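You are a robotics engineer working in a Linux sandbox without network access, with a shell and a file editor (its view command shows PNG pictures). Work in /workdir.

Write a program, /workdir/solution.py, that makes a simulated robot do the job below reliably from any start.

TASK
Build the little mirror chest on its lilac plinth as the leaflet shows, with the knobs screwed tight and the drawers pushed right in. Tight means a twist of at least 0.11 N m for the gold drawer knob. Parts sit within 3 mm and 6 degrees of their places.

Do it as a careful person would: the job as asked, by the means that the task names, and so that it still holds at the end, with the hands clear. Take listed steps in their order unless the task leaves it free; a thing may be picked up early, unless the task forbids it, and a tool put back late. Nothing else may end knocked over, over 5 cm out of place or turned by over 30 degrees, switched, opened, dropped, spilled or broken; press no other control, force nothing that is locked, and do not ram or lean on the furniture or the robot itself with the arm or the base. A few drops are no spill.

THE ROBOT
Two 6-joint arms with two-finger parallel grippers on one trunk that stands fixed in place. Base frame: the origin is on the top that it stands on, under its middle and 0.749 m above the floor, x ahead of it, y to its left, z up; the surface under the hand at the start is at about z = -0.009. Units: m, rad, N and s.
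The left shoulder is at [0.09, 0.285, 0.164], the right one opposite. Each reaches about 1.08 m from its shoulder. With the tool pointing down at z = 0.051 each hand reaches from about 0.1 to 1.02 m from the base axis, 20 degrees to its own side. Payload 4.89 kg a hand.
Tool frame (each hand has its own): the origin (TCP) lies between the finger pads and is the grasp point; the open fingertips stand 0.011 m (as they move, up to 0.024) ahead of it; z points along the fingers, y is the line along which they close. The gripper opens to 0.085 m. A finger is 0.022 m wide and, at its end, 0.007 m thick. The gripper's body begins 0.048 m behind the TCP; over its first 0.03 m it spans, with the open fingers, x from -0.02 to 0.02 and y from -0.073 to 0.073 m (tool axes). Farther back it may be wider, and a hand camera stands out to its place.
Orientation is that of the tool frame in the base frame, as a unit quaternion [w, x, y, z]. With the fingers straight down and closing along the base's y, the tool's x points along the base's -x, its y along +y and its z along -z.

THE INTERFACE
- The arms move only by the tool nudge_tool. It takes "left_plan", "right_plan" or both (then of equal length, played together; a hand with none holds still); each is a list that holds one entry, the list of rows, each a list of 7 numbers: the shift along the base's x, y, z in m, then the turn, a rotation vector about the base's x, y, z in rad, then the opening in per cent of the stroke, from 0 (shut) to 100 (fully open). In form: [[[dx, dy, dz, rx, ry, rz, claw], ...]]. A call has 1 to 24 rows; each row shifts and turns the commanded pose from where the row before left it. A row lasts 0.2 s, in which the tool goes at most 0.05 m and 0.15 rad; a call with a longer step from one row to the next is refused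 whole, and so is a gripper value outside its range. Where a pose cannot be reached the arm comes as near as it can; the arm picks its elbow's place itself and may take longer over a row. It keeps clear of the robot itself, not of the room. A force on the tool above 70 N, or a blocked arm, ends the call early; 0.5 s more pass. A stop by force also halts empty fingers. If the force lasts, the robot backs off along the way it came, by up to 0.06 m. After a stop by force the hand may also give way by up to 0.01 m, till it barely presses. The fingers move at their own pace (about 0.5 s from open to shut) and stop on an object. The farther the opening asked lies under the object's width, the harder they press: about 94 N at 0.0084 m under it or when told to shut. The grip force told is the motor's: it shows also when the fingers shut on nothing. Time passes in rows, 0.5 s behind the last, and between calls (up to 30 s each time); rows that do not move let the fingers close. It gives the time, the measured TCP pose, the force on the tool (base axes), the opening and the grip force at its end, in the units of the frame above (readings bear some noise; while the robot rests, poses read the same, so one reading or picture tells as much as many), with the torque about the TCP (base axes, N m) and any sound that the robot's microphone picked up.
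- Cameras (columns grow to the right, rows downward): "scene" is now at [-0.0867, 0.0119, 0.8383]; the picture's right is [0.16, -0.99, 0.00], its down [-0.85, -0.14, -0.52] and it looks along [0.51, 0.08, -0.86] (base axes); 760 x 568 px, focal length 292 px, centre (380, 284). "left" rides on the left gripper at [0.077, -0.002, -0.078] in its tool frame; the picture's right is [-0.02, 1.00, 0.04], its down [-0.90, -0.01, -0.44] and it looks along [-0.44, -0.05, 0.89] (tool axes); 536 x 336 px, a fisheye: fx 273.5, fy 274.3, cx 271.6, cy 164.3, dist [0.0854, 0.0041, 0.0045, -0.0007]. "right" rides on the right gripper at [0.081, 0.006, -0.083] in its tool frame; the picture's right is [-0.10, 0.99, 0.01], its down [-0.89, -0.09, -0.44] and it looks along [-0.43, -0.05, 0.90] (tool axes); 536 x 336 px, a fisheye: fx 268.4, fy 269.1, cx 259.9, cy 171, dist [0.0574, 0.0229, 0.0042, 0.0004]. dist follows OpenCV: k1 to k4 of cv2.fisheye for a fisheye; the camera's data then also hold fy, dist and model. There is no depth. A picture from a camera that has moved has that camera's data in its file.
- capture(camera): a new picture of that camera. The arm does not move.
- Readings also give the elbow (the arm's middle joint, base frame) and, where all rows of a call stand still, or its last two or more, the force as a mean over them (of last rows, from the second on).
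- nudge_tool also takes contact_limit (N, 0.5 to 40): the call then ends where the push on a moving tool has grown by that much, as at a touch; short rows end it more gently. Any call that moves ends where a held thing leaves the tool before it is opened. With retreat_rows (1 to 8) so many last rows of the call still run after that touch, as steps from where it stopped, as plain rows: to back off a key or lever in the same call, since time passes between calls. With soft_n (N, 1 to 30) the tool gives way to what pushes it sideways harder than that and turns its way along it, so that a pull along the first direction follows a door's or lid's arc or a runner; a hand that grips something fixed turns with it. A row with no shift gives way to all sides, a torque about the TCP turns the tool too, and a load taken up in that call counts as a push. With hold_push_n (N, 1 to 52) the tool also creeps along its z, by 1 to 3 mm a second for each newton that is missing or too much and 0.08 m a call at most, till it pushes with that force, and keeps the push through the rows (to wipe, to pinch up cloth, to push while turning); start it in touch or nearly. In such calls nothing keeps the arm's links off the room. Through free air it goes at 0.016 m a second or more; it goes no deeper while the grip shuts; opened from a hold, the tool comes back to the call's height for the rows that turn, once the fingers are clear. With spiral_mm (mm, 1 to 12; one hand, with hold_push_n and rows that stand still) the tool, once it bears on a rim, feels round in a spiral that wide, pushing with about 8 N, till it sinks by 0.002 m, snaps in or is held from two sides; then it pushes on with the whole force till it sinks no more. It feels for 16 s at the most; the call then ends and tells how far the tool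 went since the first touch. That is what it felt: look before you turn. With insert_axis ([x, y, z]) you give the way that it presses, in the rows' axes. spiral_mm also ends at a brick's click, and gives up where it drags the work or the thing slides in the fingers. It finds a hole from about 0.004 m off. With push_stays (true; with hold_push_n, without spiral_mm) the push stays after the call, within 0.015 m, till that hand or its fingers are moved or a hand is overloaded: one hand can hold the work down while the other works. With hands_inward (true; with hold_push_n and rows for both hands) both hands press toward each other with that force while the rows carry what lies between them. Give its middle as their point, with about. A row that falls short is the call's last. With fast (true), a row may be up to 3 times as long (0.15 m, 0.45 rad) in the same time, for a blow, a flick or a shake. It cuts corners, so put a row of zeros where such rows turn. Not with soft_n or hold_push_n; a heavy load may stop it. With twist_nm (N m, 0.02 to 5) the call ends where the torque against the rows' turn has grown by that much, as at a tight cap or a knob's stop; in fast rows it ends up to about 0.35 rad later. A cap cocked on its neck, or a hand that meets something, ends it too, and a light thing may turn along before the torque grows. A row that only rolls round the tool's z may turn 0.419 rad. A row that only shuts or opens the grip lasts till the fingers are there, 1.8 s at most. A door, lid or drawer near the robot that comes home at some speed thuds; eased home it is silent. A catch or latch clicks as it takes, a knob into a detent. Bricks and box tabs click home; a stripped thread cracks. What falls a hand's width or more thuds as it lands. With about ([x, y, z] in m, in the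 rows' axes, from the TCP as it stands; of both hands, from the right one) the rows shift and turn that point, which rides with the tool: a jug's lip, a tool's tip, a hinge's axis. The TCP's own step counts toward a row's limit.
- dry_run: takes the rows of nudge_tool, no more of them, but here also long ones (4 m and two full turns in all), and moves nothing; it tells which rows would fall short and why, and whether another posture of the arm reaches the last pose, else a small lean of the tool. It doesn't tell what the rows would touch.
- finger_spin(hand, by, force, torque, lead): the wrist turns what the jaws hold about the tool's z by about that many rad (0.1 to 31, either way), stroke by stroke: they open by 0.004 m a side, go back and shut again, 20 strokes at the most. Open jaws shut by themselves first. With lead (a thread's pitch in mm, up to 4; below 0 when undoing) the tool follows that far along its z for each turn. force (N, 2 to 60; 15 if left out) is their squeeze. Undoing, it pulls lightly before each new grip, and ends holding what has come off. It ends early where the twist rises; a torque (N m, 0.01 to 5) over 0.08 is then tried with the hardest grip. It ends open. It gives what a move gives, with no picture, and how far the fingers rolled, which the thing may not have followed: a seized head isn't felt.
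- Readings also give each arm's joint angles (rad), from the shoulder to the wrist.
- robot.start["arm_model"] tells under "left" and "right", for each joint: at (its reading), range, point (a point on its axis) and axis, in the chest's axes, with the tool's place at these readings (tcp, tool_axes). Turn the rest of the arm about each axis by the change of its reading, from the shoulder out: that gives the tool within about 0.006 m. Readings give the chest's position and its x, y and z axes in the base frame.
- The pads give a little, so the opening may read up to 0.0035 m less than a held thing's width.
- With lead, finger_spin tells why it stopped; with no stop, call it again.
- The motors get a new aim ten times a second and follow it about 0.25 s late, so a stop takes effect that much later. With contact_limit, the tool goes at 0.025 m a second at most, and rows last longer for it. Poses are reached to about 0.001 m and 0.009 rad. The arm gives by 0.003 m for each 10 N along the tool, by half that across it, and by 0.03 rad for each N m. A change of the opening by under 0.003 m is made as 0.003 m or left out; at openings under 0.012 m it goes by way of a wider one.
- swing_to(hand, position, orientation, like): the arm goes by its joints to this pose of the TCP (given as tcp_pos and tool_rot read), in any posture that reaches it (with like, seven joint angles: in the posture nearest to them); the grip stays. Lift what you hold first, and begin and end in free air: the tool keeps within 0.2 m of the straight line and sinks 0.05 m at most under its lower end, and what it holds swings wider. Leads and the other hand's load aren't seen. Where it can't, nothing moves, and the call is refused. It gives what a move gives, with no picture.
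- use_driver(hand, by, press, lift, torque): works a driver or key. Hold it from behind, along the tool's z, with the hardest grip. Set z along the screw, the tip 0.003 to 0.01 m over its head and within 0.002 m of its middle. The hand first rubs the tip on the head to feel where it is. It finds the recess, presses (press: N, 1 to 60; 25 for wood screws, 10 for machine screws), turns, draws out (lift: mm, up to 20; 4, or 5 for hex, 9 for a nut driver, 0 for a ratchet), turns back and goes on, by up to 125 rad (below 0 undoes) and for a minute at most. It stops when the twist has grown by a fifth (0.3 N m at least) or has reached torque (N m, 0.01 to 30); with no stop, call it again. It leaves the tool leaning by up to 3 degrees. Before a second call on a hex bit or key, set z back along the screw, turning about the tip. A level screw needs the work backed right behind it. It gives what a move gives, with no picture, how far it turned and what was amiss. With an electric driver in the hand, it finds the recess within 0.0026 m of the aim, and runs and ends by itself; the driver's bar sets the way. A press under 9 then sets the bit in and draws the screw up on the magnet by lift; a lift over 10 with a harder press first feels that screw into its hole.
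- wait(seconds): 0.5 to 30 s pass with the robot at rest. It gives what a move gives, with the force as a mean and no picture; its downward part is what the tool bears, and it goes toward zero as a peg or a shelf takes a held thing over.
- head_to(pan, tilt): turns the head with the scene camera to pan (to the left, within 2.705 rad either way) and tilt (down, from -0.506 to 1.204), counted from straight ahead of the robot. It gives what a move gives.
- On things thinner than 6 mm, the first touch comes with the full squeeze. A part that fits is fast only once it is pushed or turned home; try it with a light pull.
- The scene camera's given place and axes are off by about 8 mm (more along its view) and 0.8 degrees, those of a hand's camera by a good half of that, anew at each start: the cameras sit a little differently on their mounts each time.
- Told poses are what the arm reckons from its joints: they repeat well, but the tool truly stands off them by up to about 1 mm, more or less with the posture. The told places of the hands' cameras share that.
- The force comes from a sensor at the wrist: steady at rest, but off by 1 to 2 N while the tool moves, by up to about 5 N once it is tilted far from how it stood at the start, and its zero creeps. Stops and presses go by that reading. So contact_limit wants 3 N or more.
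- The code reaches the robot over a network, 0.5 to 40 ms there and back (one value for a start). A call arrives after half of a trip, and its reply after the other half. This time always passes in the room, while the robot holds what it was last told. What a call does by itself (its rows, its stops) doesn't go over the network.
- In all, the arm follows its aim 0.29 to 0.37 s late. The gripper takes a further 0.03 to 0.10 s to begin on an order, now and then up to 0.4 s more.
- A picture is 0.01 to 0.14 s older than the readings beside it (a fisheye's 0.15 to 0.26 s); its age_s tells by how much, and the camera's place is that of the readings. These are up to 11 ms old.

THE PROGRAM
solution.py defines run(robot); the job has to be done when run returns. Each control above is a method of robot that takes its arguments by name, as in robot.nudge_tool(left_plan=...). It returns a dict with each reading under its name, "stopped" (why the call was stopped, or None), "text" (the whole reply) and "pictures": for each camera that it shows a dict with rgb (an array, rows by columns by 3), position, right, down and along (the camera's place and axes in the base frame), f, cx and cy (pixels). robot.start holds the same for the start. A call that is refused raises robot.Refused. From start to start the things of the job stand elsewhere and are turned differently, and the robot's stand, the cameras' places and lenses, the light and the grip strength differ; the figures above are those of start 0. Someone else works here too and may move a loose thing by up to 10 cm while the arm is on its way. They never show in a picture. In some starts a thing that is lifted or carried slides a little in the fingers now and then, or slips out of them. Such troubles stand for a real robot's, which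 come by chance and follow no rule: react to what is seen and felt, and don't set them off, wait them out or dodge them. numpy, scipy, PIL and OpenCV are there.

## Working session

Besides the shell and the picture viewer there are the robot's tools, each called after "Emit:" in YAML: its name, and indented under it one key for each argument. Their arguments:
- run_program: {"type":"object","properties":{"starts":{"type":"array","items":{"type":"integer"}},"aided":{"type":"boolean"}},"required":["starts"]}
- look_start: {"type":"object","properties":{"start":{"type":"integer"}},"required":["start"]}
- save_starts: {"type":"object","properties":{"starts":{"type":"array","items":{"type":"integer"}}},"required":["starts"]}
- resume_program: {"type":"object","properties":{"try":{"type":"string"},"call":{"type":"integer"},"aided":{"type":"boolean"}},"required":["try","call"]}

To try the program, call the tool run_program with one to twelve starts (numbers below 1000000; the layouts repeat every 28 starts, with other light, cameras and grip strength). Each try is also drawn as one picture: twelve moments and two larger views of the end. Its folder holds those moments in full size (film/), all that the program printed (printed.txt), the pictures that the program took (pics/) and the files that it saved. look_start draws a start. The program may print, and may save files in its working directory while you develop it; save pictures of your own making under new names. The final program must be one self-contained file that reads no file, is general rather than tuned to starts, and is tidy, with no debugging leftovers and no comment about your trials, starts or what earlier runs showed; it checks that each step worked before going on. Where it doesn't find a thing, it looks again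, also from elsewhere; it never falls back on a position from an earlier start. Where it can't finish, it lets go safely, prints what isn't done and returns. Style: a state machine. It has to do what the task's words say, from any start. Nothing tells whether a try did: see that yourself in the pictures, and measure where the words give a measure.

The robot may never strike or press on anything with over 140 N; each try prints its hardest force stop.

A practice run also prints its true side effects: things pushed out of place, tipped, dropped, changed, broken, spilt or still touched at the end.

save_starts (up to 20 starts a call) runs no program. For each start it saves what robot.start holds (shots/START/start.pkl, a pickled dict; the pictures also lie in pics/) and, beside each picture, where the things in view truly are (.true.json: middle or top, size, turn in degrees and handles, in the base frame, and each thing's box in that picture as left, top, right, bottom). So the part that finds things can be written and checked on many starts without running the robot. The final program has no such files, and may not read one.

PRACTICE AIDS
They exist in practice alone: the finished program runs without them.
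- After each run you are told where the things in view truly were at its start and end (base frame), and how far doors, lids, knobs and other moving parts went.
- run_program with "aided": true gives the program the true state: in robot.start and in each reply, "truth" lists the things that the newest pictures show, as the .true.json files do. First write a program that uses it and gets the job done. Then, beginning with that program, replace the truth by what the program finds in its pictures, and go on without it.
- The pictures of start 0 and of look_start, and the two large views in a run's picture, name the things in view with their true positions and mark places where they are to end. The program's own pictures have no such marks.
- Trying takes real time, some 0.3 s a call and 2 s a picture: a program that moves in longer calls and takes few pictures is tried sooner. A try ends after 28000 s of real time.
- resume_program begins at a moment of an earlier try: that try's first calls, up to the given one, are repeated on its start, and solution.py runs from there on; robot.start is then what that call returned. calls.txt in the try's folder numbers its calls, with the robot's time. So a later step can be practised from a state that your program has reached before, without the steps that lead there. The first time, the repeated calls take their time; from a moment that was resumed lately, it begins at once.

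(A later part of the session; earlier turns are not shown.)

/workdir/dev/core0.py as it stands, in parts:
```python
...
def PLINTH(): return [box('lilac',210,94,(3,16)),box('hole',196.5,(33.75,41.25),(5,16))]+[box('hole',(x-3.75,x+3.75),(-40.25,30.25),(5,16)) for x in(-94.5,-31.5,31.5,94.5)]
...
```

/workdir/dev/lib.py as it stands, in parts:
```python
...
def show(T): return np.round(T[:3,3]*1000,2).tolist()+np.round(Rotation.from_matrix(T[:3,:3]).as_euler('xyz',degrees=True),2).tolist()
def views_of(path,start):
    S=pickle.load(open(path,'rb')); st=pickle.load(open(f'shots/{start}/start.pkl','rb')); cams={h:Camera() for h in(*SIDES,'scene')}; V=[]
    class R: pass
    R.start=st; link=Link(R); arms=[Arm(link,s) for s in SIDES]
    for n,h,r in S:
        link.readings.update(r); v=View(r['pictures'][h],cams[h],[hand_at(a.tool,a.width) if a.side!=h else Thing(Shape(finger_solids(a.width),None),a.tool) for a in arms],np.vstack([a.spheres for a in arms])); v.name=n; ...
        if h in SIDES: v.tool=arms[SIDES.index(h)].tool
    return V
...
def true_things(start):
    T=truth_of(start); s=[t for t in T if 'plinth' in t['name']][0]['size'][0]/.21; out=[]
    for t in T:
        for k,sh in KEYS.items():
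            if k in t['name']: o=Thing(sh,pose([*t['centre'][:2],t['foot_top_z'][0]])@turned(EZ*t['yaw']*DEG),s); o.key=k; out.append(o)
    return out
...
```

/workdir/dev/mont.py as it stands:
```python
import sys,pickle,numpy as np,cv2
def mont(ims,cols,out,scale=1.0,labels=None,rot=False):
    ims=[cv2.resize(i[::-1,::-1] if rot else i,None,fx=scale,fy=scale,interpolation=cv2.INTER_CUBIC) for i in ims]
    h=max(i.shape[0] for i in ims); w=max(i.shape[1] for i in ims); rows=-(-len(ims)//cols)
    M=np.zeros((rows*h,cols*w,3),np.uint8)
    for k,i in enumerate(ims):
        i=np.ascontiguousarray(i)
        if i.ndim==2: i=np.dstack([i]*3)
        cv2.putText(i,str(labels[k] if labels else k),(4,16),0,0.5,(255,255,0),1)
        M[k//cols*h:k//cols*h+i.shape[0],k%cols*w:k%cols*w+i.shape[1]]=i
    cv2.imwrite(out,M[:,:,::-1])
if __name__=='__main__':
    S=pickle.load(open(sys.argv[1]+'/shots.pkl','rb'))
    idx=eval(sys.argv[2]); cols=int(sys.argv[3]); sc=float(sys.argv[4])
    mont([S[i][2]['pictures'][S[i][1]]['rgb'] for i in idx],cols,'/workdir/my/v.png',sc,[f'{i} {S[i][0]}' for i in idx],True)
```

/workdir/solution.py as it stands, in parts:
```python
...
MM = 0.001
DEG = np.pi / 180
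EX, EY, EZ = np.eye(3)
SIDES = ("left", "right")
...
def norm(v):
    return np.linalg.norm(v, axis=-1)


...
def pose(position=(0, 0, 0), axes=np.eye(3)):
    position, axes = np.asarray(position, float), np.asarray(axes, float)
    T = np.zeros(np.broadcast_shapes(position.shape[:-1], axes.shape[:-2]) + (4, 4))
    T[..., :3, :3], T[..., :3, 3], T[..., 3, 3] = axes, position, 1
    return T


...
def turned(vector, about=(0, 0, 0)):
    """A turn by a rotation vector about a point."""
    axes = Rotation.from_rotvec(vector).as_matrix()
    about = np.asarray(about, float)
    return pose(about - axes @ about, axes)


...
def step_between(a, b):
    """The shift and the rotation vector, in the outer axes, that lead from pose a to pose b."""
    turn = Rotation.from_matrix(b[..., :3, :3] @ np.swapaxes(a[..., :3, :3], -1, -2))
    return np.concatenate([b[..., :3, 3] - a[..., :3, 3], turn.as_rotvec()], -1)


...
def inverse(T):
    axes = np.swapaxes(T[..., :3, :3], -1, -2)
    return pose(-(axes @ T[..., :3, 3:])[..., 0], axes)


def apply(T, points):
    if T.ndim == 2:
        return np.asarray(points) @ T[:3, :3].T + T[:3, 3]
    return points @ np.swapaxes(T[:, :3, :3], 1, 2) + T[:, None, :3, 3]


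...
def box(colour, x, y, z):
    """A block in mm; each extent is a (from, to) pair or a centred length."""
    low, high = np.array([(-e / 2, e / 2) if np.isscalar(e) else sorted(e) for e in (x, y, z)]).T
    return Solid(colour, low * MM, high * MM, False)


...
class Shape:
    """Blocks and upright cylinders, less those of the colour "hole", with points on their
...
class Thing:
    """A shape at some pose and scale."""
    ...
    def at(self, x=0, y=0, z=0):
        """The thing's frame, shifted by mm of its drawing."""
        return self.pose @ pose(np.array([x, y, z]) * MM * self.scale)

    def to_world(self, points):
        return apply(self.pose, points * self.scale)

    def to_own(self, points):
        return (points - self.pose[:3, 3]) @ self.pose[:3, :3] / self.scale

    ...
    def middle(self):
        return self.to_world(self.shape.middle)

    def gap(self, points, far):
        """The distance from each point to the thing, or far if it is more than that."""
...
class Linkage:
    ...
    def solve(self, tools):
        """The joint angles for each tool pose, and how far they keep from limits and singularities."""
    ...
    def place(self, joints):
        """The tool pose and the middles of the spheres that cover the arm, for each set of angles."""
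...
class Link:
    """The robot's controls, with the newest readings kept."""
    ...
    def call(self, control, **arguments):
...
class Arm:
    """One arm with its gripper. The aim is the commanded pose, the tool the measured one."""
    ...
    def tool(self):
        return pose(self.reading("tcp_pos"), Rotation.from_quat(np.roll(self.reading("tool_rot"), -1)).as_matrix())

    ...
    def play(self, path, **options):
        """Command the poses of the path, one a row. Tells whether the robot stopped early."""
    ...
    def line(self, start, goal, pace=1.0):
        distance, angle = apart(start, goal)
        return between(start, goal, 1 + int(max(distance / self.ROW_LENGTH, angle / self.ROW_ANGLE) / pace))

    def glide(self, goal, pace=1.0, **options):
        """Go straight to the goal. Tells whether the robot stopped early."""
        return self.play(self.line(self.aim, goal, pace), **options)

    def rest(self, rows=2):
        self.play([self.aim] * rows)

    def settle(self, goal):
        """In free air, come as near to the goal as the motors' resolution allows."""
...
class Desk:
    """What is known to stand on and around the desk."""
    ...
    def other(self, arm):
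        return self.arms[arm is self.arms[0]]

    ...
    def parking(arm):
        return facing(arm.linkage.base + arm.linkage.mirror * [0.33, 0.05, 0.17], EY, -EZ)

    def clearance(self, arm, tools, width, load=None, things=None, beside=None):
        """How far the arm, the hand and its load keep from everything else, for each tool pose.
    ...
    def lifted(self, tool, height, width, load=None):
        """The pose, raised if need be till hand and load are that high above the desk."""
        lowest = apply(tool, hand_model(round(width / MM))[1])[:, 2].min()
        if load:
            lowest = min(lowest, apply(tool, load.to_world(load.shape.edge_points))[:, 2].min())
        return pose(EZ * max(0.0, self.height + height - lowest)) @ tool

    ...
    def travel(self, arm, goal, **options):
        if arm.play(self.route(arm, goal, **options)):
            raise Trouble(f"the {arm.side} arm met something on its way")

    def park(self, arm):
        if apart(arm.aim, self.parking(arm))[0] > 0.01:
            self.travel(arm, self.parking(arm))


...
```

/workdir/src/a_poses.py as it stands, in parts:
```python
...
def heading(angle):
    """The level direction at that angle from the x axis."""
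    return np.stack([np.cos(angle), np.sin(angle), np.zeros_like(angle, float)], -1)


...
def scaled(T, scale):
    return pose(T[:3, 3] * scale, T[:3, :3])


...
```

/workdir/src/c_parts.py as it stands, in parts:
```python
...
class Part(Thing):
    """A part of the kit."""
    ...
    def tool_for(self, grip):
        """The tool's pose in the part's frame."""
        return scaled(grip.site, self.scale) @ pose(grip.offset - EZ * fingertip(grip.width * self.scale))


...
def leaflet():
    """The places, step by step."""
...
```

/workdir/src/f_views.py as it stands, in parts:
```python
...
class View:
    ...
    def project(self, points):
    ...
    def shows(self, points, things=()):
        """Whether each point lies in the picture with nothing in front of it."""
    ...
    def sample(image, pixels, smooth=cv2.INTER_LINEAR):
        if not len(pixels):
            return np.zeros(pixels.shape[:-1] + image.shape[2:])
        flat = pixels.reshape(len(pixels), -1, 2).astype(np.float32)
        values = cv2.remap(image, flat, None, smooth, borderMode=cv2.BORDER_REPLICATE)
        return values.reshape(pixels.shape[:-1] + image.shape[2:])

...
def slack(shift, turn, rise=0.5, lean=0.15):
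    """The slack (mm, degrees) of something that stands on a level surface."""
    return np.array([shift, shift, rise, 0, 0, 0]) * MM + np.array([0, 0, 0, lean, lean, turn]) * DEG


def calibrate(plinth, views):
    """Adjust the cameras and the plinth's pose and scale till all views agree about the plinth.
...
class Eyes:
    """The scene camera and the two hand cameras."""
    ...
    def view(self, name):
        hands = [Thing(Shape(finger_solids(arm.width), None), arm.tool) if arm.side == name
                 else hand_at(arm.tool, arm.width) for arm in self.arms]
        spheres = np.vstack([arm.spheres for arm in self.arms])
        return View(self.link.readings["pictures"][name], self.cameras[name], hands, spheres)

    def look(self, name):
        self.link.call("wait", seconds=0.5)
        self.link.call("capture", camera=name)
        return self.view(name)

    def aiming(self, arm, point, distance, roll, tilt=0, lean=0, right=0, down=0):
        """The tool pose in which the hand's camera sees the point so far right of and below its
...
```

```bash
cd /workdir && cat > src/h_plans.py <<'EOF'


# ------------------------------------------------------------------ choosing grasps

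Plan = namedtuple("Plan", "cost arm part grip pick hold")
HOVER = 0.1


def backed(tools, distances):
    """Each tool pose drawn back along its fingers by each of the distances."""
    return np.reshape(tools, (-1, 1, 4, 4)) @ pose(-np.multiply.outer(distances, EZ))


def awkwardness(desk, arm, ways, width, things, beside=None):
    """How tight and how strained each way (a few tool poses) is; infinite if it is blocked."""
    costs = np.full(len(ways), np.inf)
    usable = ways[:, 0, 2, 2] < -0.3
    if usable.any():
        usable[usable] = desk.clearance(arm, ways[usable, 0], width, things=things, beside=beside) > MM
    if usable.any():
        tools = ways[usable].reshape(-1, 4, 4)
        gaps = desk.clearance(arm, tools, width, things=things, beside=beside).reshape(usable.sum(), -1)
        margins = arm.linkage.solve(tools)[1].reshape(gaps.shape).min(1)
        cost = (8 * MM / gaps.clip(MM, 15 * MM)).mean(1) + 0.3 / margins.clip(0.05, 0.8)
        costs[usable] = np.where(gaps.min(1) > MM, cost, np.inf)
    return costs


def best_pick(desk, arm, part, grip):
    """The cost of taking the part by that grip, and the twin of the part's pose to take it in."""
    poses = part.pose @ part.twins
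    ways = backed(poses @ part.tool_for(grip), (0, 0.012, 0.03, 0.06, HOVER))
    costs = awkwardness(desk, arm, ways, grip.width * part.scale + 16 * MM, [t for t in desk.things if t is not part])
    return costs.min(), poses[costs.argmin()]


def best_put(desk, arm, part, grip, goal):
    """The cost of letting the part go at the goal, and its pose in the tool frame for that."""
    tools = part.twins @ part.tool_for(grip)
    coming = goal @ pose(np.multiply.outer((0.012, 0.04, 0.08), EZ)) @ tools[:, None]
    ways = np.concatenate([backed(goal @ tools, (0, 0.03, 0.07)), coming], 1)
    costs = awkwardness(desk, arm, ways, grip.width * part.scale + 8 * MM, [t for t in desk.things if t is not part])
    return costs.min(), inverse(tools[costs.argmin()])


def plans(desk, part, goal):
    """The ways to take the part and bring it to the goal with one hand."""
    for arm, grip in itertools.product(desk.arms, part.kind.grips):
        pick_cost, pick = best_pick(desk, arm, part, grip)
        if pick_cost < np.inf:
            put_cost, hold = best_put(desk, arm, part, grip, goal)
            if put_cost < np.inf:
                reach = norm(part.middle - arm.linkage.base)
                yield Plan(pick_cost + put_cost + grip.cost + reach, arm, part, grip, pick @ part.tool_for(grip), hold)
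EOF
cat > dev/hooks.py <<'EOF'


# ---- development hooks
import pickle,time,io,base64,zlib,traceback,os
np.set_printoptions(suppress=True,linewidth=220)
_G=globals(); _S=dict(calls=0,n=0,link=None)
def _names(): return {**{k:v for k,v in _G.items() if isinstance(v,(type,Shape))and not k.startswith('_') and k!='Rotation'},**{'kind '+k:v for k,v in KINDS.items()}}
def _dump(b):
    ids={id(v):k for k,v in _names().items()}; ids[id(b.link.robot)]='robot'; f=io.BytesIO()
    class P(pickle.Pickler):
        def persistent_id(s,o): return ids.get(id(o)) or ('none' if isinstance(o,View) else None)
    r=b.link.readings; b.link.readings={k:v for k,v in r.items() if k not in('pictures',)}
    P(f).dump(b); b.link.readings=r; return zlib.compress(f.getvalue())
def _load(data,robot):
    N={**_names(),'robot':robot,'none':None}
    class U(pickle.Unpickler):
        def persistent_load(s,k): return N[k]
    return U(io.BytesIO(zlib.decompress(data))).load()
def mm(v,d=1): return np.round(np.asarray(v,float)*1000,d).tolist()
def r1(v,d=1): return np.round(np.asarray(v,float),d).tolist()
def rel(a,b):
    s=step_between(pose(),inverse(a)@b); return mm(s[:3])+r1(s[3:]/DEG)
def note(*a):
    with open('log.txt','a') as f: print('%5.0f #%d'%(_S['link'].readings['time'] if _S['link'] else 0,_S['calls']),*[round(float(x),2) if isinstance(x,(float,np.floating)) else x for x in a],file=f)
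def said(r): return ' | '.join(l for l in r.get('text','').split('\n') if l.strip() and not l.startswith(('time','left_','right_','chest','head','left joints','right joints','taken')))
_call=Link.call
def _counted(self,control,**k):
    _S['link']=self; _S['calls']+=1; r=_call(self,control,**k); t=said(r)
    if t: note('   said:',t[:200])
    return r
Link.call=_counted
_look=Eyes.look
def _kept(self,name):
    v=_look(self,name); os.makedirs('.',exist_ok=True); v.number=_S['calls']
    with open('shots.pkl','ab') as f:
        P=dict(v.picture); P['rgb']=cv2.imencode('.png',np.asarray(P['rgb']))[1]
        pickle.dump((v.number,name,{**{k:x for k,x in self.link.readings.items() if k not in('pictures','arm_model','text')},'pictures':{name:P}},_dump(_S['b']) if 'b' in _S else None),f)
    return v
Eyes.look=_kept
def checkpoint(b,state):
    _S['b']=b; note('==',state)
    with open('states.pkl','ab') as f: pickle.dump((_S['calls'],state,_dump(b)),f)
def restore(robot):
    calls,state,data=pickle.loads(base64.b64decode(RESUME)); b=_load(data,robot); _S.update(calls=calls,b=b,link=b.link); b.link.readings.update(robot.start); return b,state
TRUE={'short':'short wall','long':'long wall','chest top':'top','floral':'drawer','post':'post','pane':'pane','rail':'rail','knob':'knob'}
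def true_pose(t): return pose([*t['centre'][:2],t['foot_top_z'][0]])@turned(EZ*t['yaw']*DEG)
EOF
cat > dev/build.py <<'EOF'
"""python3 dev/build.py final | EXP.py [RUN CALL|STATE_INDEX]"""
import sys,glob,pickle,base64,re
src=''.join(open(f).read() for f in sorted(glob.glob('/workdir/src/*.py')))
def records(path):
    with open(path,'rb') as f:
        while True:
            try: yield pickle.load(f)
            except EOFError: return
if __name__=='__main__':
    if sys.argv[1]=='final': src=''.join(l for l in src.splitlines(True) if not l.rstrip().endswith('#!'))
    else:
        src+=open('/workdir/dev/hooks.py').read()+'\nRESUME=None\n'
        if len(sys.argv)>2:
            S=[s for s in records(glob.glob(f'/workdir/runs/{sys.argv[2]}/states.pkl')[0]) if s[0]==int(sys.argv[3])][-1 if len(sys.argv)<5 else int(sys.argv[4])]; print('resume',S[:2])
            src+='RESUME=%r\n'%base64.b64encode(pickle.dumps(S))
        src+=open('/workdir/dev/'+sys.argv[1]).read()
    compile(src,'solution.py','exec'); open('/workdir/solution.py','w').write(src)
EOF
cat > dev/e1.py <<'EOF'
CAL=((0,0,-130,.24,0,5),(30,180,-70,.24,-20,10),(35,-90,0,.24,0,0),(40,180,0,.22,0,15),(35,90,45,.24,10,15),(0,0,80,.21,-15,15),(0,0,135,.24,0,0))
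class B:
    def __init__(s,robot):
        s.link=Link(robot); s.arms=[Arm(s.link,h) for h in SIDES]; s.desk=Desk(s.arms); s.eyes=Eyes(s.link,s.arms); s.steps=leaflet(); s.loose=[]
    @property
    def places(s): return [p for st in s.steps for p in st]
    @property
    def chest(s): return [s.plinth]+[p.part for p in s.places if p.part]
    def goal(s,place): return s.plinth.pose@scaled(place.pose,s.plinth.scale)
    def survey(s):
        d=s.desk
        for a in s.arms: a.glide(d.parking(a))
        s.link.call('head_to',pan=0.,tilt=1.05); T=list(s.link.readings['truth']); s.eyes.look('scene')
        for t in s.link.robot.start['truth']+s.link.readings['truth']:
            if not any(t['name']==u['name'] and norm(np.subtract(t['centre'],u['centre']))<.01 for u in T): T.append(t)
        t=[t for t in T if 'plinth' in t['name']][0]; sc=t['size'][0]/.21; s.plinth=Thing(PLINTH,true_pose(t),sc); d.height=t['foot_top_z'][0]
        s.loose=[Part(KINDS[n],true_pose(t),sc) for t in T for k,n in TRUE.items() if k in t['name']]
        by={p.kind.name:p for p in s.loose}; lw=by['long wall']; side=np.sign(lw.to_own(by['short wall'].middle)[1])
        d.things=[s.plinth,*s.loose,Thing(WALL_RACK,lw.at(0,side*54.7,-5),sc),Thing(POST_RACK,by['pane'].at(0,0,-5),sc)]
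        foot=min(.5,by['pane'].middle[0]+.06)
        d.walls=[Thing(Shape([box('white',(0,300),(-280,200),(0,350))],None),pose([foot,0,0])@turned(EY*.55)),Thing(Shape([box('white',(0,300),2000,2000)],None),pose([max(foot+.19,by['top'].middle[0]+.13),0,0])),Thing(Shape([box('white',2000,(595,900),2000)],None),pose())]
        views=[]
        for a in s.arms[::-1]:
            for tilt,lean,roll,dist,right,down in CAL:
                for shrink in(1,.7,.4,0):
                    T=d.lifted(s.eyes.aiming(a,s.plinth.middle,dist,roll-15,tilt*shrink,lean,right,down),.115,a.width)
                    if d.clearance(a,T,a.width)[0]>.015: d.travel(a,T); views.append(s.eyes.look(a.side)); break
            d.park(a)
        if not FAKE: note('cal',r1(calibrate(s.plinth,views),2),s.plinth.scale,sc)
        d.height=s.plinth.pose[2,3]
        for t in d.things: t.scale=s.plinth.scale
    def fetch(s,place,goal=None):
        d=s.desk; goal=s.goal(place) if goal is None else goal; t0=time.time()
        plan=min((p for part in s.loose if part.kind is place.kind for p in plans(d,part,goal)),key=lambda p:p.cost)
        arm,part=plan.arm,plan.part; part.pose=plan.pick@plan.hold; w=plan.grip.width*part.scale
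        note('plan',part.kind.name,arm.side,plan.cost,plan.grip.cost,'%.1fs'%(time.time()-t0))
        d.park(d.other(arm)); arm.opening=w+.016; d.travel(arm,plan.pick@pose(-EZ*HOVER))
        v=s.eyes.look(arm.side); T0=part.pose; q=fit([part],[v],d.things,slack(5,5,1,1)); note(' seen',q,rel(T0,part.pose))
        arm.settle(part.pose@inverse(plan.hold)); arm.grip(0); note(' grip',mm(arm.width),mm(w),r1(arm.force))
        arm.load,arm.hold=part,plan.hold; s.loose.remove(part)
        arm.play([*arm.line(arm.aim,pose(EZ*.02)@arm.aim,.25),*arm.line(pose(EZ*.02)@arm.aim,pose(EZ*.1)@arm.aim)]); arm.part_width=w
        return arm
    def see_load(s,arm,v,sl):
        T0=arm.load.pose; q=fit([arm.load],[v],(),sl,arm.tool@pose(EZ*.01)); arm.hold=inverse(arm.tool)@arm.load.pose
        return q,rel(arm.tool,arm.load.pose@inverse(T0)@arm.tool)
    def seats(s,place):
        """world points where the tips enter"""
        sc=s.plinth.scale; k=place.kind; own=apply(scaled(place.pose,sc),(k.tips+EZ*k.depth)*sc); W=apply(s.plinth.pose,own)
        hosts=[(s.plinth,pose())]+[(p.part,scaled(p.pose,sc)) for p in s.places if p.part]
        near=np.argmin([h.gap(W,1.) for h,_ in hosts],0)
        return np.array([apply(hosts[i][0].pose@inverse(hosts[i][1]),o) for i,o in zip(near,own)]),list(dict.fromkeys(hosts[i][0] for i in near))
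    def bring(s,arm,place,asides=(0,)):
        d=s.desk; part=arm.load; D=place.kind.depth*part.scale; views=[]
        for aside in asides:
            T=s.goal(place)@pose(EZ*(D+.05))@inverse(arm.hold)@pose(EY*aside)
            d.travel(arm,T); v=s.eyes.look(arm.side); views.append(v)
            note(' load',*s.see_load(arm,v,np.r_[np.array([6,.7,6])*MM,np.array([1,7,1])*DEG]))
            T0=s.plinth.pose; q=fit(s.chest,[v],d.things,slack(6,3)); note(' chest',q,rel(T0,s.plinth.pose))
        for h in s.seats(place)[1]:
            if h is not s.plinth: T0=h.pose; q=fit([h],views,d.things,slack(.7,.5,.3,2),h.pose); note('  host',q,rel(T0,h.pose))
        T=s.goal(place)@pose(EZ*(D+.005))@inverse(arm.hold)
        arm.play([*arm.line(arm.aim,T@arm.hold@pose(EZ*.045)@inverse(arm.hold)),*arm.line(T@arm.hold@pose(EZ*.045)@inverse(arm.hold),T)]); return views
    def align(s,arm,place,views,offset=(0,0),n=3):
        part=arm.load
        for k in range(n):
            v=s.eyes.look(arm.side); a=s.see_load(arm,v,np.r_[np.array([2,.5,2])*MM,np.array([.5,2,.5])*DEG])
            T0=s.plinth.pose
            if k==0: q=fit(s.chest,views+[v],s.desk.things,slack(1,.5))
            G=s.goal(place); Q=s.seats(place)[0]+G[:3,:3]@[*offset,.005]; P=part.to_world(part.kind.tips); E=(P-Q)@G[:3,:3]
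            note('  align',a,rel(T0,s.plinth.pose) if k==0 else '','E',mm(E[[0,-1]]),'max',mm(np.abs(E[:,:2]).max(),2))
            o=arm.tool[:3,3]; r0=np.round(step_between(part.pose,G)[3:]/(.5*DEG)); best=None
            for dr in itertools.product((-1,0,1),repeat=3):
                r=(r0+dr)*.5*DEG; P2=apply(turned(r,o),P); t=np.round((Q-P2).mean(0)/MM)*MM; e=(P2+t-Q)@G[:3,:3]
                c=np.abs(e[:,:2]).max()+.1*np.ptp(e[:,2])+.005*norm(step_between(turned(r)@part.pose,G)[3:])
                if best is None or c<best[0]: best=(c,t,r,np.abs(e[:,:2]).max())
            if k==n-1 or np.abs(E[:,:2]).max()<best[3]+.1*MM: break
            note('   step',mm(best[1]),r1(best[2]/DEG),'exp',mm(best[3],2))
            arm.play([pose(best[1])@turned(best[2],arm.aim[:3,3])@arm.aim]*2)
        return E[:,2].mean()
    def push(s,arm,place,length,limit=5,pace=.045):
        way=-s.goal(place)[:3,2]; arm.rest(); T0=arm.tool; f0=arm.force
        st=arm.glide(pose(way*length)@arm.aim,pace,contact_limit=limit)
        R=s.goal(place)[:3,:3]; note('  push',mm(length),st,'went',mm((arm.tool[:3,3]-T0[:3,3])@R),'F',r1((arm.force-f0)@R),'left',rel(s.goal(place),arm.load.pose))
        return (inverse(s.goal(place))@arm.load.pose)[2,3]
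    def release(s,arm,place):
        part=arm.load; arm.grip(arm.part_width+.008); arm.load=None; place.part=part
        arm.play([*arm.line(arm.aim,arm.aim@pose(-EZ*.035),.4),*arm.line(arm.aim@pose(-EZ*.035),arm.aim@pose(-EZ*.08))])
        v=s.eyes.look(arm.side); T0=s.plinth.pose; part.pose=s.goal(place); q=fit([t for t in s.chest if t is not part],[v],s.desk.things,slack(4,2)); a=rel(T0,s.plinth.pose)
        part.pose=s.goal(place); q2=fit([part],[v],s.desk.things,slack(1,1,6,4),part.pose); note(' done: chest',q,a,'part',q2,rel(s.goal(place),part.pose))
    def insert(s,place,first=(0,0),asides=(0,)):
        arm=s.fetch(place); views=s.bring(arm,place,asides); D=place.kind.depth*s.plinth.scale
        for off in (first,(0,0),(0,0)):
            g=s.align(arm,place,views,np.array(off)*MM); above=arm.aim; left=s.push(arm,place,g+D+.002)
            note(' RESULT',place.kind.name,off,'in' if left<.0025 else 'blocked')
            if left<.0025: break
            arm.glide(above); views=[]
        else:
            arm.glide(pose(-EZ*g)@arm.aim); arm.play([arm.aim]*3,hold_push_n=15,spiral_mm=3); note(' spiral',rel(s.goal(place),arm.load.pose))
        s.release(arm,place)
FAKE=os.getcwd()=='/tmp/fake'
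if FAKE: fit=lambda *a:1.
EOF
cat dev/e1.py > dev/x.py; cat >> dev/x.py <<'EOF'
def run(robot):
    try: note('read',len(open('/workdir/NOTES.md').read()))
    except Exception as e: note('no read')
    try:
        b=B(robot); b.survey(); checkpoint(b,'walls')
        for p,off in zip(b.places[:5],((0,0),(0,0),(.7,0),(0,1.),(1.2,0))): b.insert(p,off)
        checkpoint(b,'top'); b.insert(b.places[5],asides=(-.09,.09)); checkpoint(b,'drawers')
    except Exception: note(traceback.format_exc()[-700:]); print('failed')
EOF
sed -i "/try: note('read'/,+1d" dev/x.py
python3 dev/build.py x.py && rm -rf /tmp/fake && time python3 dev/fake.py 3 15 25 16 10 2 23 && grep -v 'align\|load\|chest\|seen\|grip\|step\|host\|push\|RESULT' /tmp/fake/log.txt | cut -c1-150 | head -70
```

```text
failed
start 3 t 60 calls 36 pics 15
start 15 t 243 calls 213 pics 66
failed
start 25 t 125 calls 95 pics 31
start 16 t 237 calls 203 pics 58
failed
start 10 t 172 calls 138 pics 39
failed
start 2 t 95 calls 62 pics 21
start 23 t 263 calls 227 pics 70
   60 #51 cal [0.0, 0.0, 0.0, 0.0, 0.0, 0.0, 0.0, 0.0, 0.0, 0.0, 0.0, 0.0, 0.0, 0.0] 1.02 1.02
   60 #51 == walls
   60 #51 plan long wall right 3.0 0.0 0.3s
   60 #51         ~~~~~~~~^^^^^^^
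  File "/workdir/solution.py", line 1099, in insert
    arm=s.fetch(place); views=s.bring(arm,place,asides); D=place.kind.depth*s.plinth.scale
  File "/workdir/solution.py", line 1045, in fetch
    d.park(d.other(arm)); arm.opening=w+.016; d.travel(arm,plan.pick@pose(-EZ*HOVER))
                                              ~~~~~~~~^^^^^^^^^^^^^^^^^^^^^^^^^^^^^^^
  File "/workdir/solution.py", line 662, in travel
    if arm.play(self.route(arm, goal, **options)):
                ~~~~~~~~~~^^^^^^^^^^^^^^^^^^^^^^
  File "/workdir/solution.py", line 659, in route
    raise Trouble(f"the {arm.side} arm has no clear way")
<run_path>.Trouble: the right arm has no clear way

   61 #102 cal [0.05, 0.05, 0.04, 0.05, 0.05, 0.06, 0.05, 0.07, 0.07, 0.07, 0.07, 0.07, 0.07, 0.07] 0.92 0.92
   61 #102 == walls
   61 #102 plan long wall left 3.34 0.0 0.2s
   92 #147  spiral [-0.5, -0.1, 10.5, 0.3, 0.1, -0.3]
   94 #151 plan short wall right 2.94 0.0 0.7s
  129 #186  spiral [-0.2, 0.1, 10.5, -0.5, 0.1, -0.0]
  131 #190 plan short wall left 4.68 1.5 0.5s
  159 #224  spiral [-0.0, -0.0, 10.5, -0.0, -0.0, -0.0]
  162 #228 plan short wall left 4.79 1.5 0.3s
  187 #261  spiral [0.0, 0.0, 10.5, -0.0, 0.0, -0.0]
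  190 #265 plan short wall left 4.76 1.5 0.1s
  215 #298  spiral [-0.0, -0.0, 10.5, -0.0, -0.0, 0.0]
  217 #302 == top
  217 #302 plan top left 2.96 0.0 0.1s
  243 #330 == drawers
   60 #381 cal [0.05, 0.05, 0.0, 0.05, 0.05, 0.05, 0.05, 0.0, 0.0, 0.0, 0.0, 0.0, 0.0, 0.0] 0.94 0.94
   60 #381 == walls
   60 #381 plan long wall right 4.43 1.5 0.2s
   91 #420  spiral [-0.5, -0.1, 10.6, 0.8, -0.1, -0.1]
   94 #424 plan short wall left 5.5 1.5 0.2s
  122 #452  spiral [0.0, -0.0, 10.6, -0.0, -0.0, 0.0]
  125 #456 Traceback (most recent call last):
  File "/workdir/solution.py", line 1113, in run
    for p,off in zip(b.places[:5],((0,0),(0,0),(.7,0),(0,1.),(1.2,0))): b.insert(p,off)
                                                                        ~~~~~~~~^^^^^^^
  File "/workdir/solution.py", line 1099, in insert
    arm=s.fetch(place); views=s.bring(arm,place,asides); D=place.kind.depth*s.plinth.scale
  File "/workdir/solution.py", line 1042, in fetch
    plan=min((p for part in s.loose if part.kind is place.kind for p in plans(d,part,goal)),key=lambda p:p.cost)
ValueError: min() iterable argument is empty

   62 #507 cal [0.0, 0.0, 0.0, 0.0, 0.0, 0.0, 0.0, 0.0, 0.0, 0.0, 0.0, 0.0, 0.0, 0.0] 0.93 0.93
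   62 #507 == walls
   62 #507 plan long wall left 3.41 0.0 0.1s
   89 #535  spiral [0.0, 0.0, 10.6, 0.0, -0.0, 0.0]
   91 #539 plan short wall right 2.91 0.0 0.6s
  119 #567  spiral [0.0, 0.0, 10.6, -0.0, -0.0, 0.0]
  121 #571 plan short wall left 4.75 1.5 0.4s
  149 #605  spiral [0.0, 0.0, 10.6, 0.0, -0.0, 0.0]
  151 #609 plan short wall left 4.98 1.5 0.3s
  177 #642  spiral [-0.0, -0.0, 10.6, 0.0, 0.0, -0.0]
  179 #646 plan short wall left 5.12 1.5 0.1s
  205 #679  spiral [0.0, 0.0, 10.6, 0.0, -0.0, -0.0]
  207 #683 == top
  207 #683 plan top left 3.0 0.0 0.0s
  235 #713  spiral [0.0, 0.0, 10.6, 0.0, -0.0, 0.0]
  237 #717 == drawers
   53 #756 cal [0.0, 0.0, 0.0, 0.0, 0.0, 0.0, 0.0, 0.0, 0.0, 0.0] 0.95 0.95
   53 #756 == walls
   53 #756 plan long wall right 4.47 1.5 0.2s
   78 #783  spiral [-0.0, 0.0, 10.7, 0.0, -0.0, -0.0]
   81 #787 plan short wall right 4.41 1.5 0.3s
  104 #814  spiral [-0.0, -0.0, 10.7, 0.0, 0.0, -0.0]
  106 #818 plan short wall left 5.77 1.5 0.2s
real	0m24.402s
user	0m32.366s
sys	0m0.244s
```

```bash
cd /workdir && sed -i 's/return E\[:,2\].mean()/return E[:,2].mean()+.005/' dev/e1.py && python3 - <<'EOF'
import sys; sys.path.insert(0,'/workdir/dev')
from lib import *
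ims=[views_of(f'runs/013_start{s}/shots.pkl',s)[0].picture['rgb'] for s in (3,22,15,25,16,10)]
mont(ims,3,'my/v.png',.85,[3,22,15,25,16,10])
EOF
```

```text
(no output)
```

View /workdir/my/v.png

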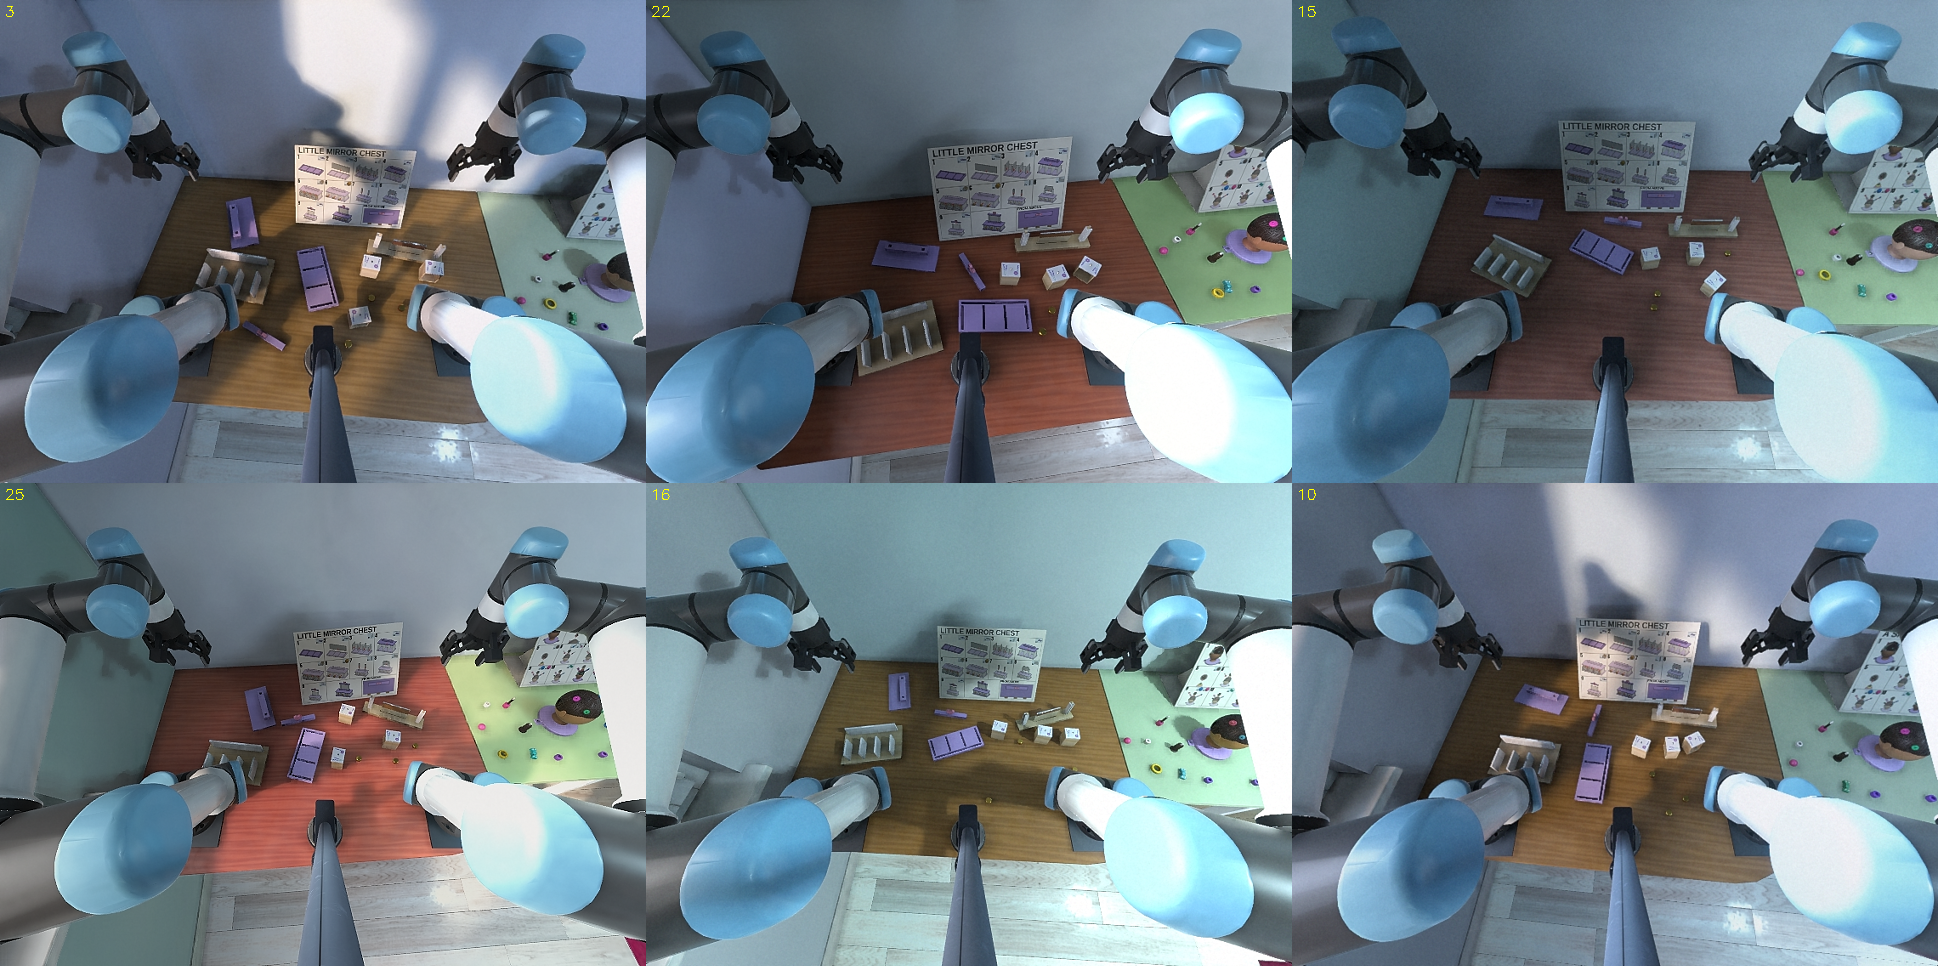

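```bash
cd /workdir && cat >> dev/lib.py <<'EOF'
def calibrated(s):
    """views of run 013 with calibrated cameras, and true things refined"""
    V=views_of(f'runs/013_start{s}/shots.pkl',s); T=true_things(s); t=[t for t in T if t.key=='plinth'][0]; f=f'my/cal013_{s}.pkl'; cams={v.side:v.camera for v in V}
    if not os.path.exists(f):
        calibrate(t,[v for v in V if v.name[:3] in('cal','sce')])
        for o in T:
            if o is not t: o.scale=t.scale; fit([o],V[1:],T,slack(2,2,1.5,.2))
        pickle.dump(({k:vars(c) for k,c in cams.items()},[(o.pose,o.scale) for o in T]),open(f,'wb'))
    C,P=pickle.load(open(f,'rb'))
    for k in C: vars(cams[k]).update(C[k])
    for o,(p,sc) in zip(T,P): o.pose,o.scale=p,sc
    return V,T,t
EOF
cat > dev/t_col.py <<'EOF'
from lib import *
COL={'desk':(150,80,20),'lilac':(170,100,255),'white':(255,255,255),'wood':(0,220,0),'gold':(255,230,0),'pink':(255,60,140),'mirror':(0,200,255)}
ims=[];lab=[]
for s in (3,22,15,25,16,10):
    V,T,p=calibrated(s); by={t.key:t for t in T}; lw=by['long']; side=np.sign(lw.to_own(by['short'].middle)[1])
    T+=[Thing(WALL_RACK,lw.at(0,side*54.7,-5),p.scale),Thing(POST_RACK,by['pane'].at(0,0,-5),p.scale)]
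    for cam in('scene','left','right'):
        im=np.zeros((300,300,3),np.uint8); cv2.line(im,(100,0),(100,300),(60,60,60)); cv2.line(im,(0,110),(300,110),(60,60,60))
        for g in(-1,1,2): cv2.line(im,(100+80*g,0),(100+80*g,300),(30,30,30)); cv2.line(im,(0,110+60*g),(300,110+60*g),(30,30,30))
        D={k:[] for k in COL}
        for v in V:
            if v.side!=cam or v.name[:3]=='cal': continue
            P=np.c_[np.random.uniform([.1,-.4],[.45,.45],(300,2)),np.full(300,p.pose[2,3])]; D['desk']+=list(v.sample(v.image,v.project(P[v.shows(P,T)])))
            for t in T:
                P=t.to_world(t.shape.face_points); ok=v.shows(P,T)
                for c,x in zip(t.shape.face_colours[ok],v.sample(v.image,v.project(P[ok]))):
                    if c in D: D[c].append(x)
        for k,X in D.items():
            X=np.array(X).reshape(-1,3)+.003; X=X[np.random.permutation(len(X))[:400 if k not in('pink','mirror') else 60]]
            for u,w in np.log(X[:,[0,2]]/X[:,1:2]):
                x,y=int(100+80*u),int(110-60*w)
                if 0<=x<300 and 0<=y<300: im[y,x]=COL[k]
        ims.append(im); lab.append(f'{s} {cam}')
mont(ims,6,'my/v.png',1,lab)
EOF
time python3 dev/t_col.py
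```

```text
real	0m56.609s
user	1m29.717s
sys	0m1.441s
```

View /workdir/my/v.png

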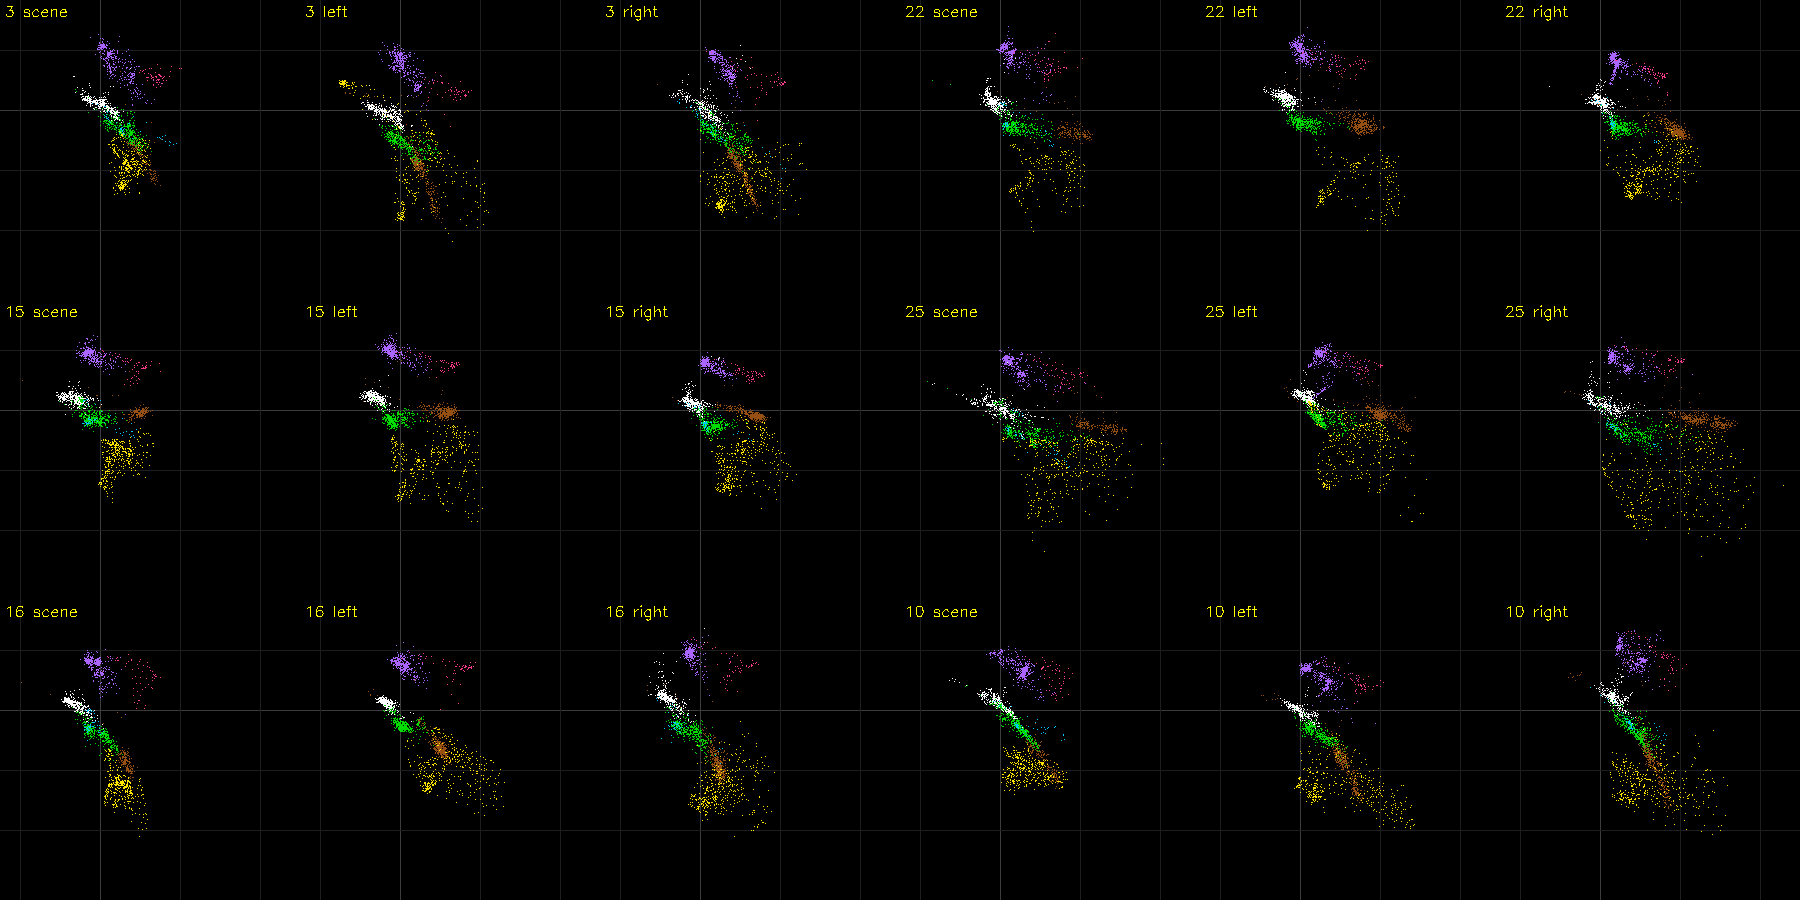

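```bash
cd /workdir && cat > src/g_search.py <<'EOF'


# ------------------------------------------------------------------ finding things

def blueness(colours):
    """How much bluer than red colours are. The kit, but for its knobs, is bluer than the desk."""
    return np.log((colours[..., 2] + 0.004) / (colours[..., 0] + 0.004))


def is_lilac(colours):
    red, green, blue = np.moveaxis(np.log(colours + 0.004), -1, 0)
    return (red + blue - 2 * green > 0.45) & (blue - green > 0.25)


def level_grid(low, high, height, cell):
    x, y = np.meshgrid(np.arange(low[0], high[0], cell), np.arange(low[1], high[1], cell), indexing="ij")
    return np.stack([x, y, np.full(x.shape, height)], -1)


def find_walls(view, height):
    """The frame of the room's corner, from the desk's edges along the back and the left wall."""
    cell = 4 * MM
    grid = level_grid((-0.1, -0.7), (1.0, 0.95), height, cell)
    tone = ndimage.gaussian_filter(blueness(view.sample(view.image, view.project(grid))), 1)
    wood = np.median(tone[norm(grid[..., :2] - [0.25, 0]) < 0.3])
    slope = np.stack(np.gradient(tone), -1)
    rim = (norm(slope) > 0.04) & (ndimage.minimum_filter(tone, 7) < wood + 0.4)
    points, slope = grid[rim], slope[rim] / (norm(slope[rim])[:, None] + 0.05)
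    slope *= view.shows(points)[:, None]
    best = (0, None)
    for yaw in np.arange(-14, 14, 0.4) * DEG:
        score, corner = 0, height * EZ
        for way in heading(yaw + np.array([0, np.pi / 2])):
            votes = (slope @ way[:2]).clip(0) ** 4
            counts, steps = np.histogram(points @ way, np.arange(0.45, 1.0, cell), weights=votes)
            counts = ndimage.gaussian_filter1d(counts, 1)
            score, corner = score + counts.max(), corner + way * (steps[counts.argmax()] + cell / 2)
        best = max(best, (score, pose(corner) @ turned(yaw * EZ)), key=lambda pair: pair[0])
    return best
EOF
cat > dev/t_room.py <<'EOF'
from lib import *
def start_view(s):
    class R: pass
    R.start=pickle.load(open(f'shots/{s}/start.pkl','rb')); l=Link(R); a=[Arm(l,h) for h in SIDES]; return Eyes(l,a).view('scene')
if __name__=='__main__':
  ims=[];lab=[]
  for s,v in [(s,views_of(f'runs/013_start{s}/shots.pkl',s)[0]) for s in (3,22,15,25,16,10)]+[(s,start_view(s)) for s in [*range(11),39,*range(12,28)]]:
    sc,C=find_walls(v,-.005); im=np.array(v.picture['rgb'])
    for P in([[0,0,0],[0,-1.2,0]],[[0,0,0],[-.8,0,0]],[[0,0,0],[0,0,.5]]): cv2.line(im,*[tuple(map(int,u)) for u in v.project(apply(C,np.array(P,float)))],(0,255,0),2)
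    ims.append(im[130:400,130:630]); lab.append(f'{s} {sc:.0f} {C[0,3]:.3f} {C[1,3]:.3f} {show(C)[5]}')
  mont(ims,6,'my/v.png',.62,lab)
EOF
time python3 dev/t_room.py
```

```text
real	0m4.488s
user	0m7.352s
sys	0m0.434s
```

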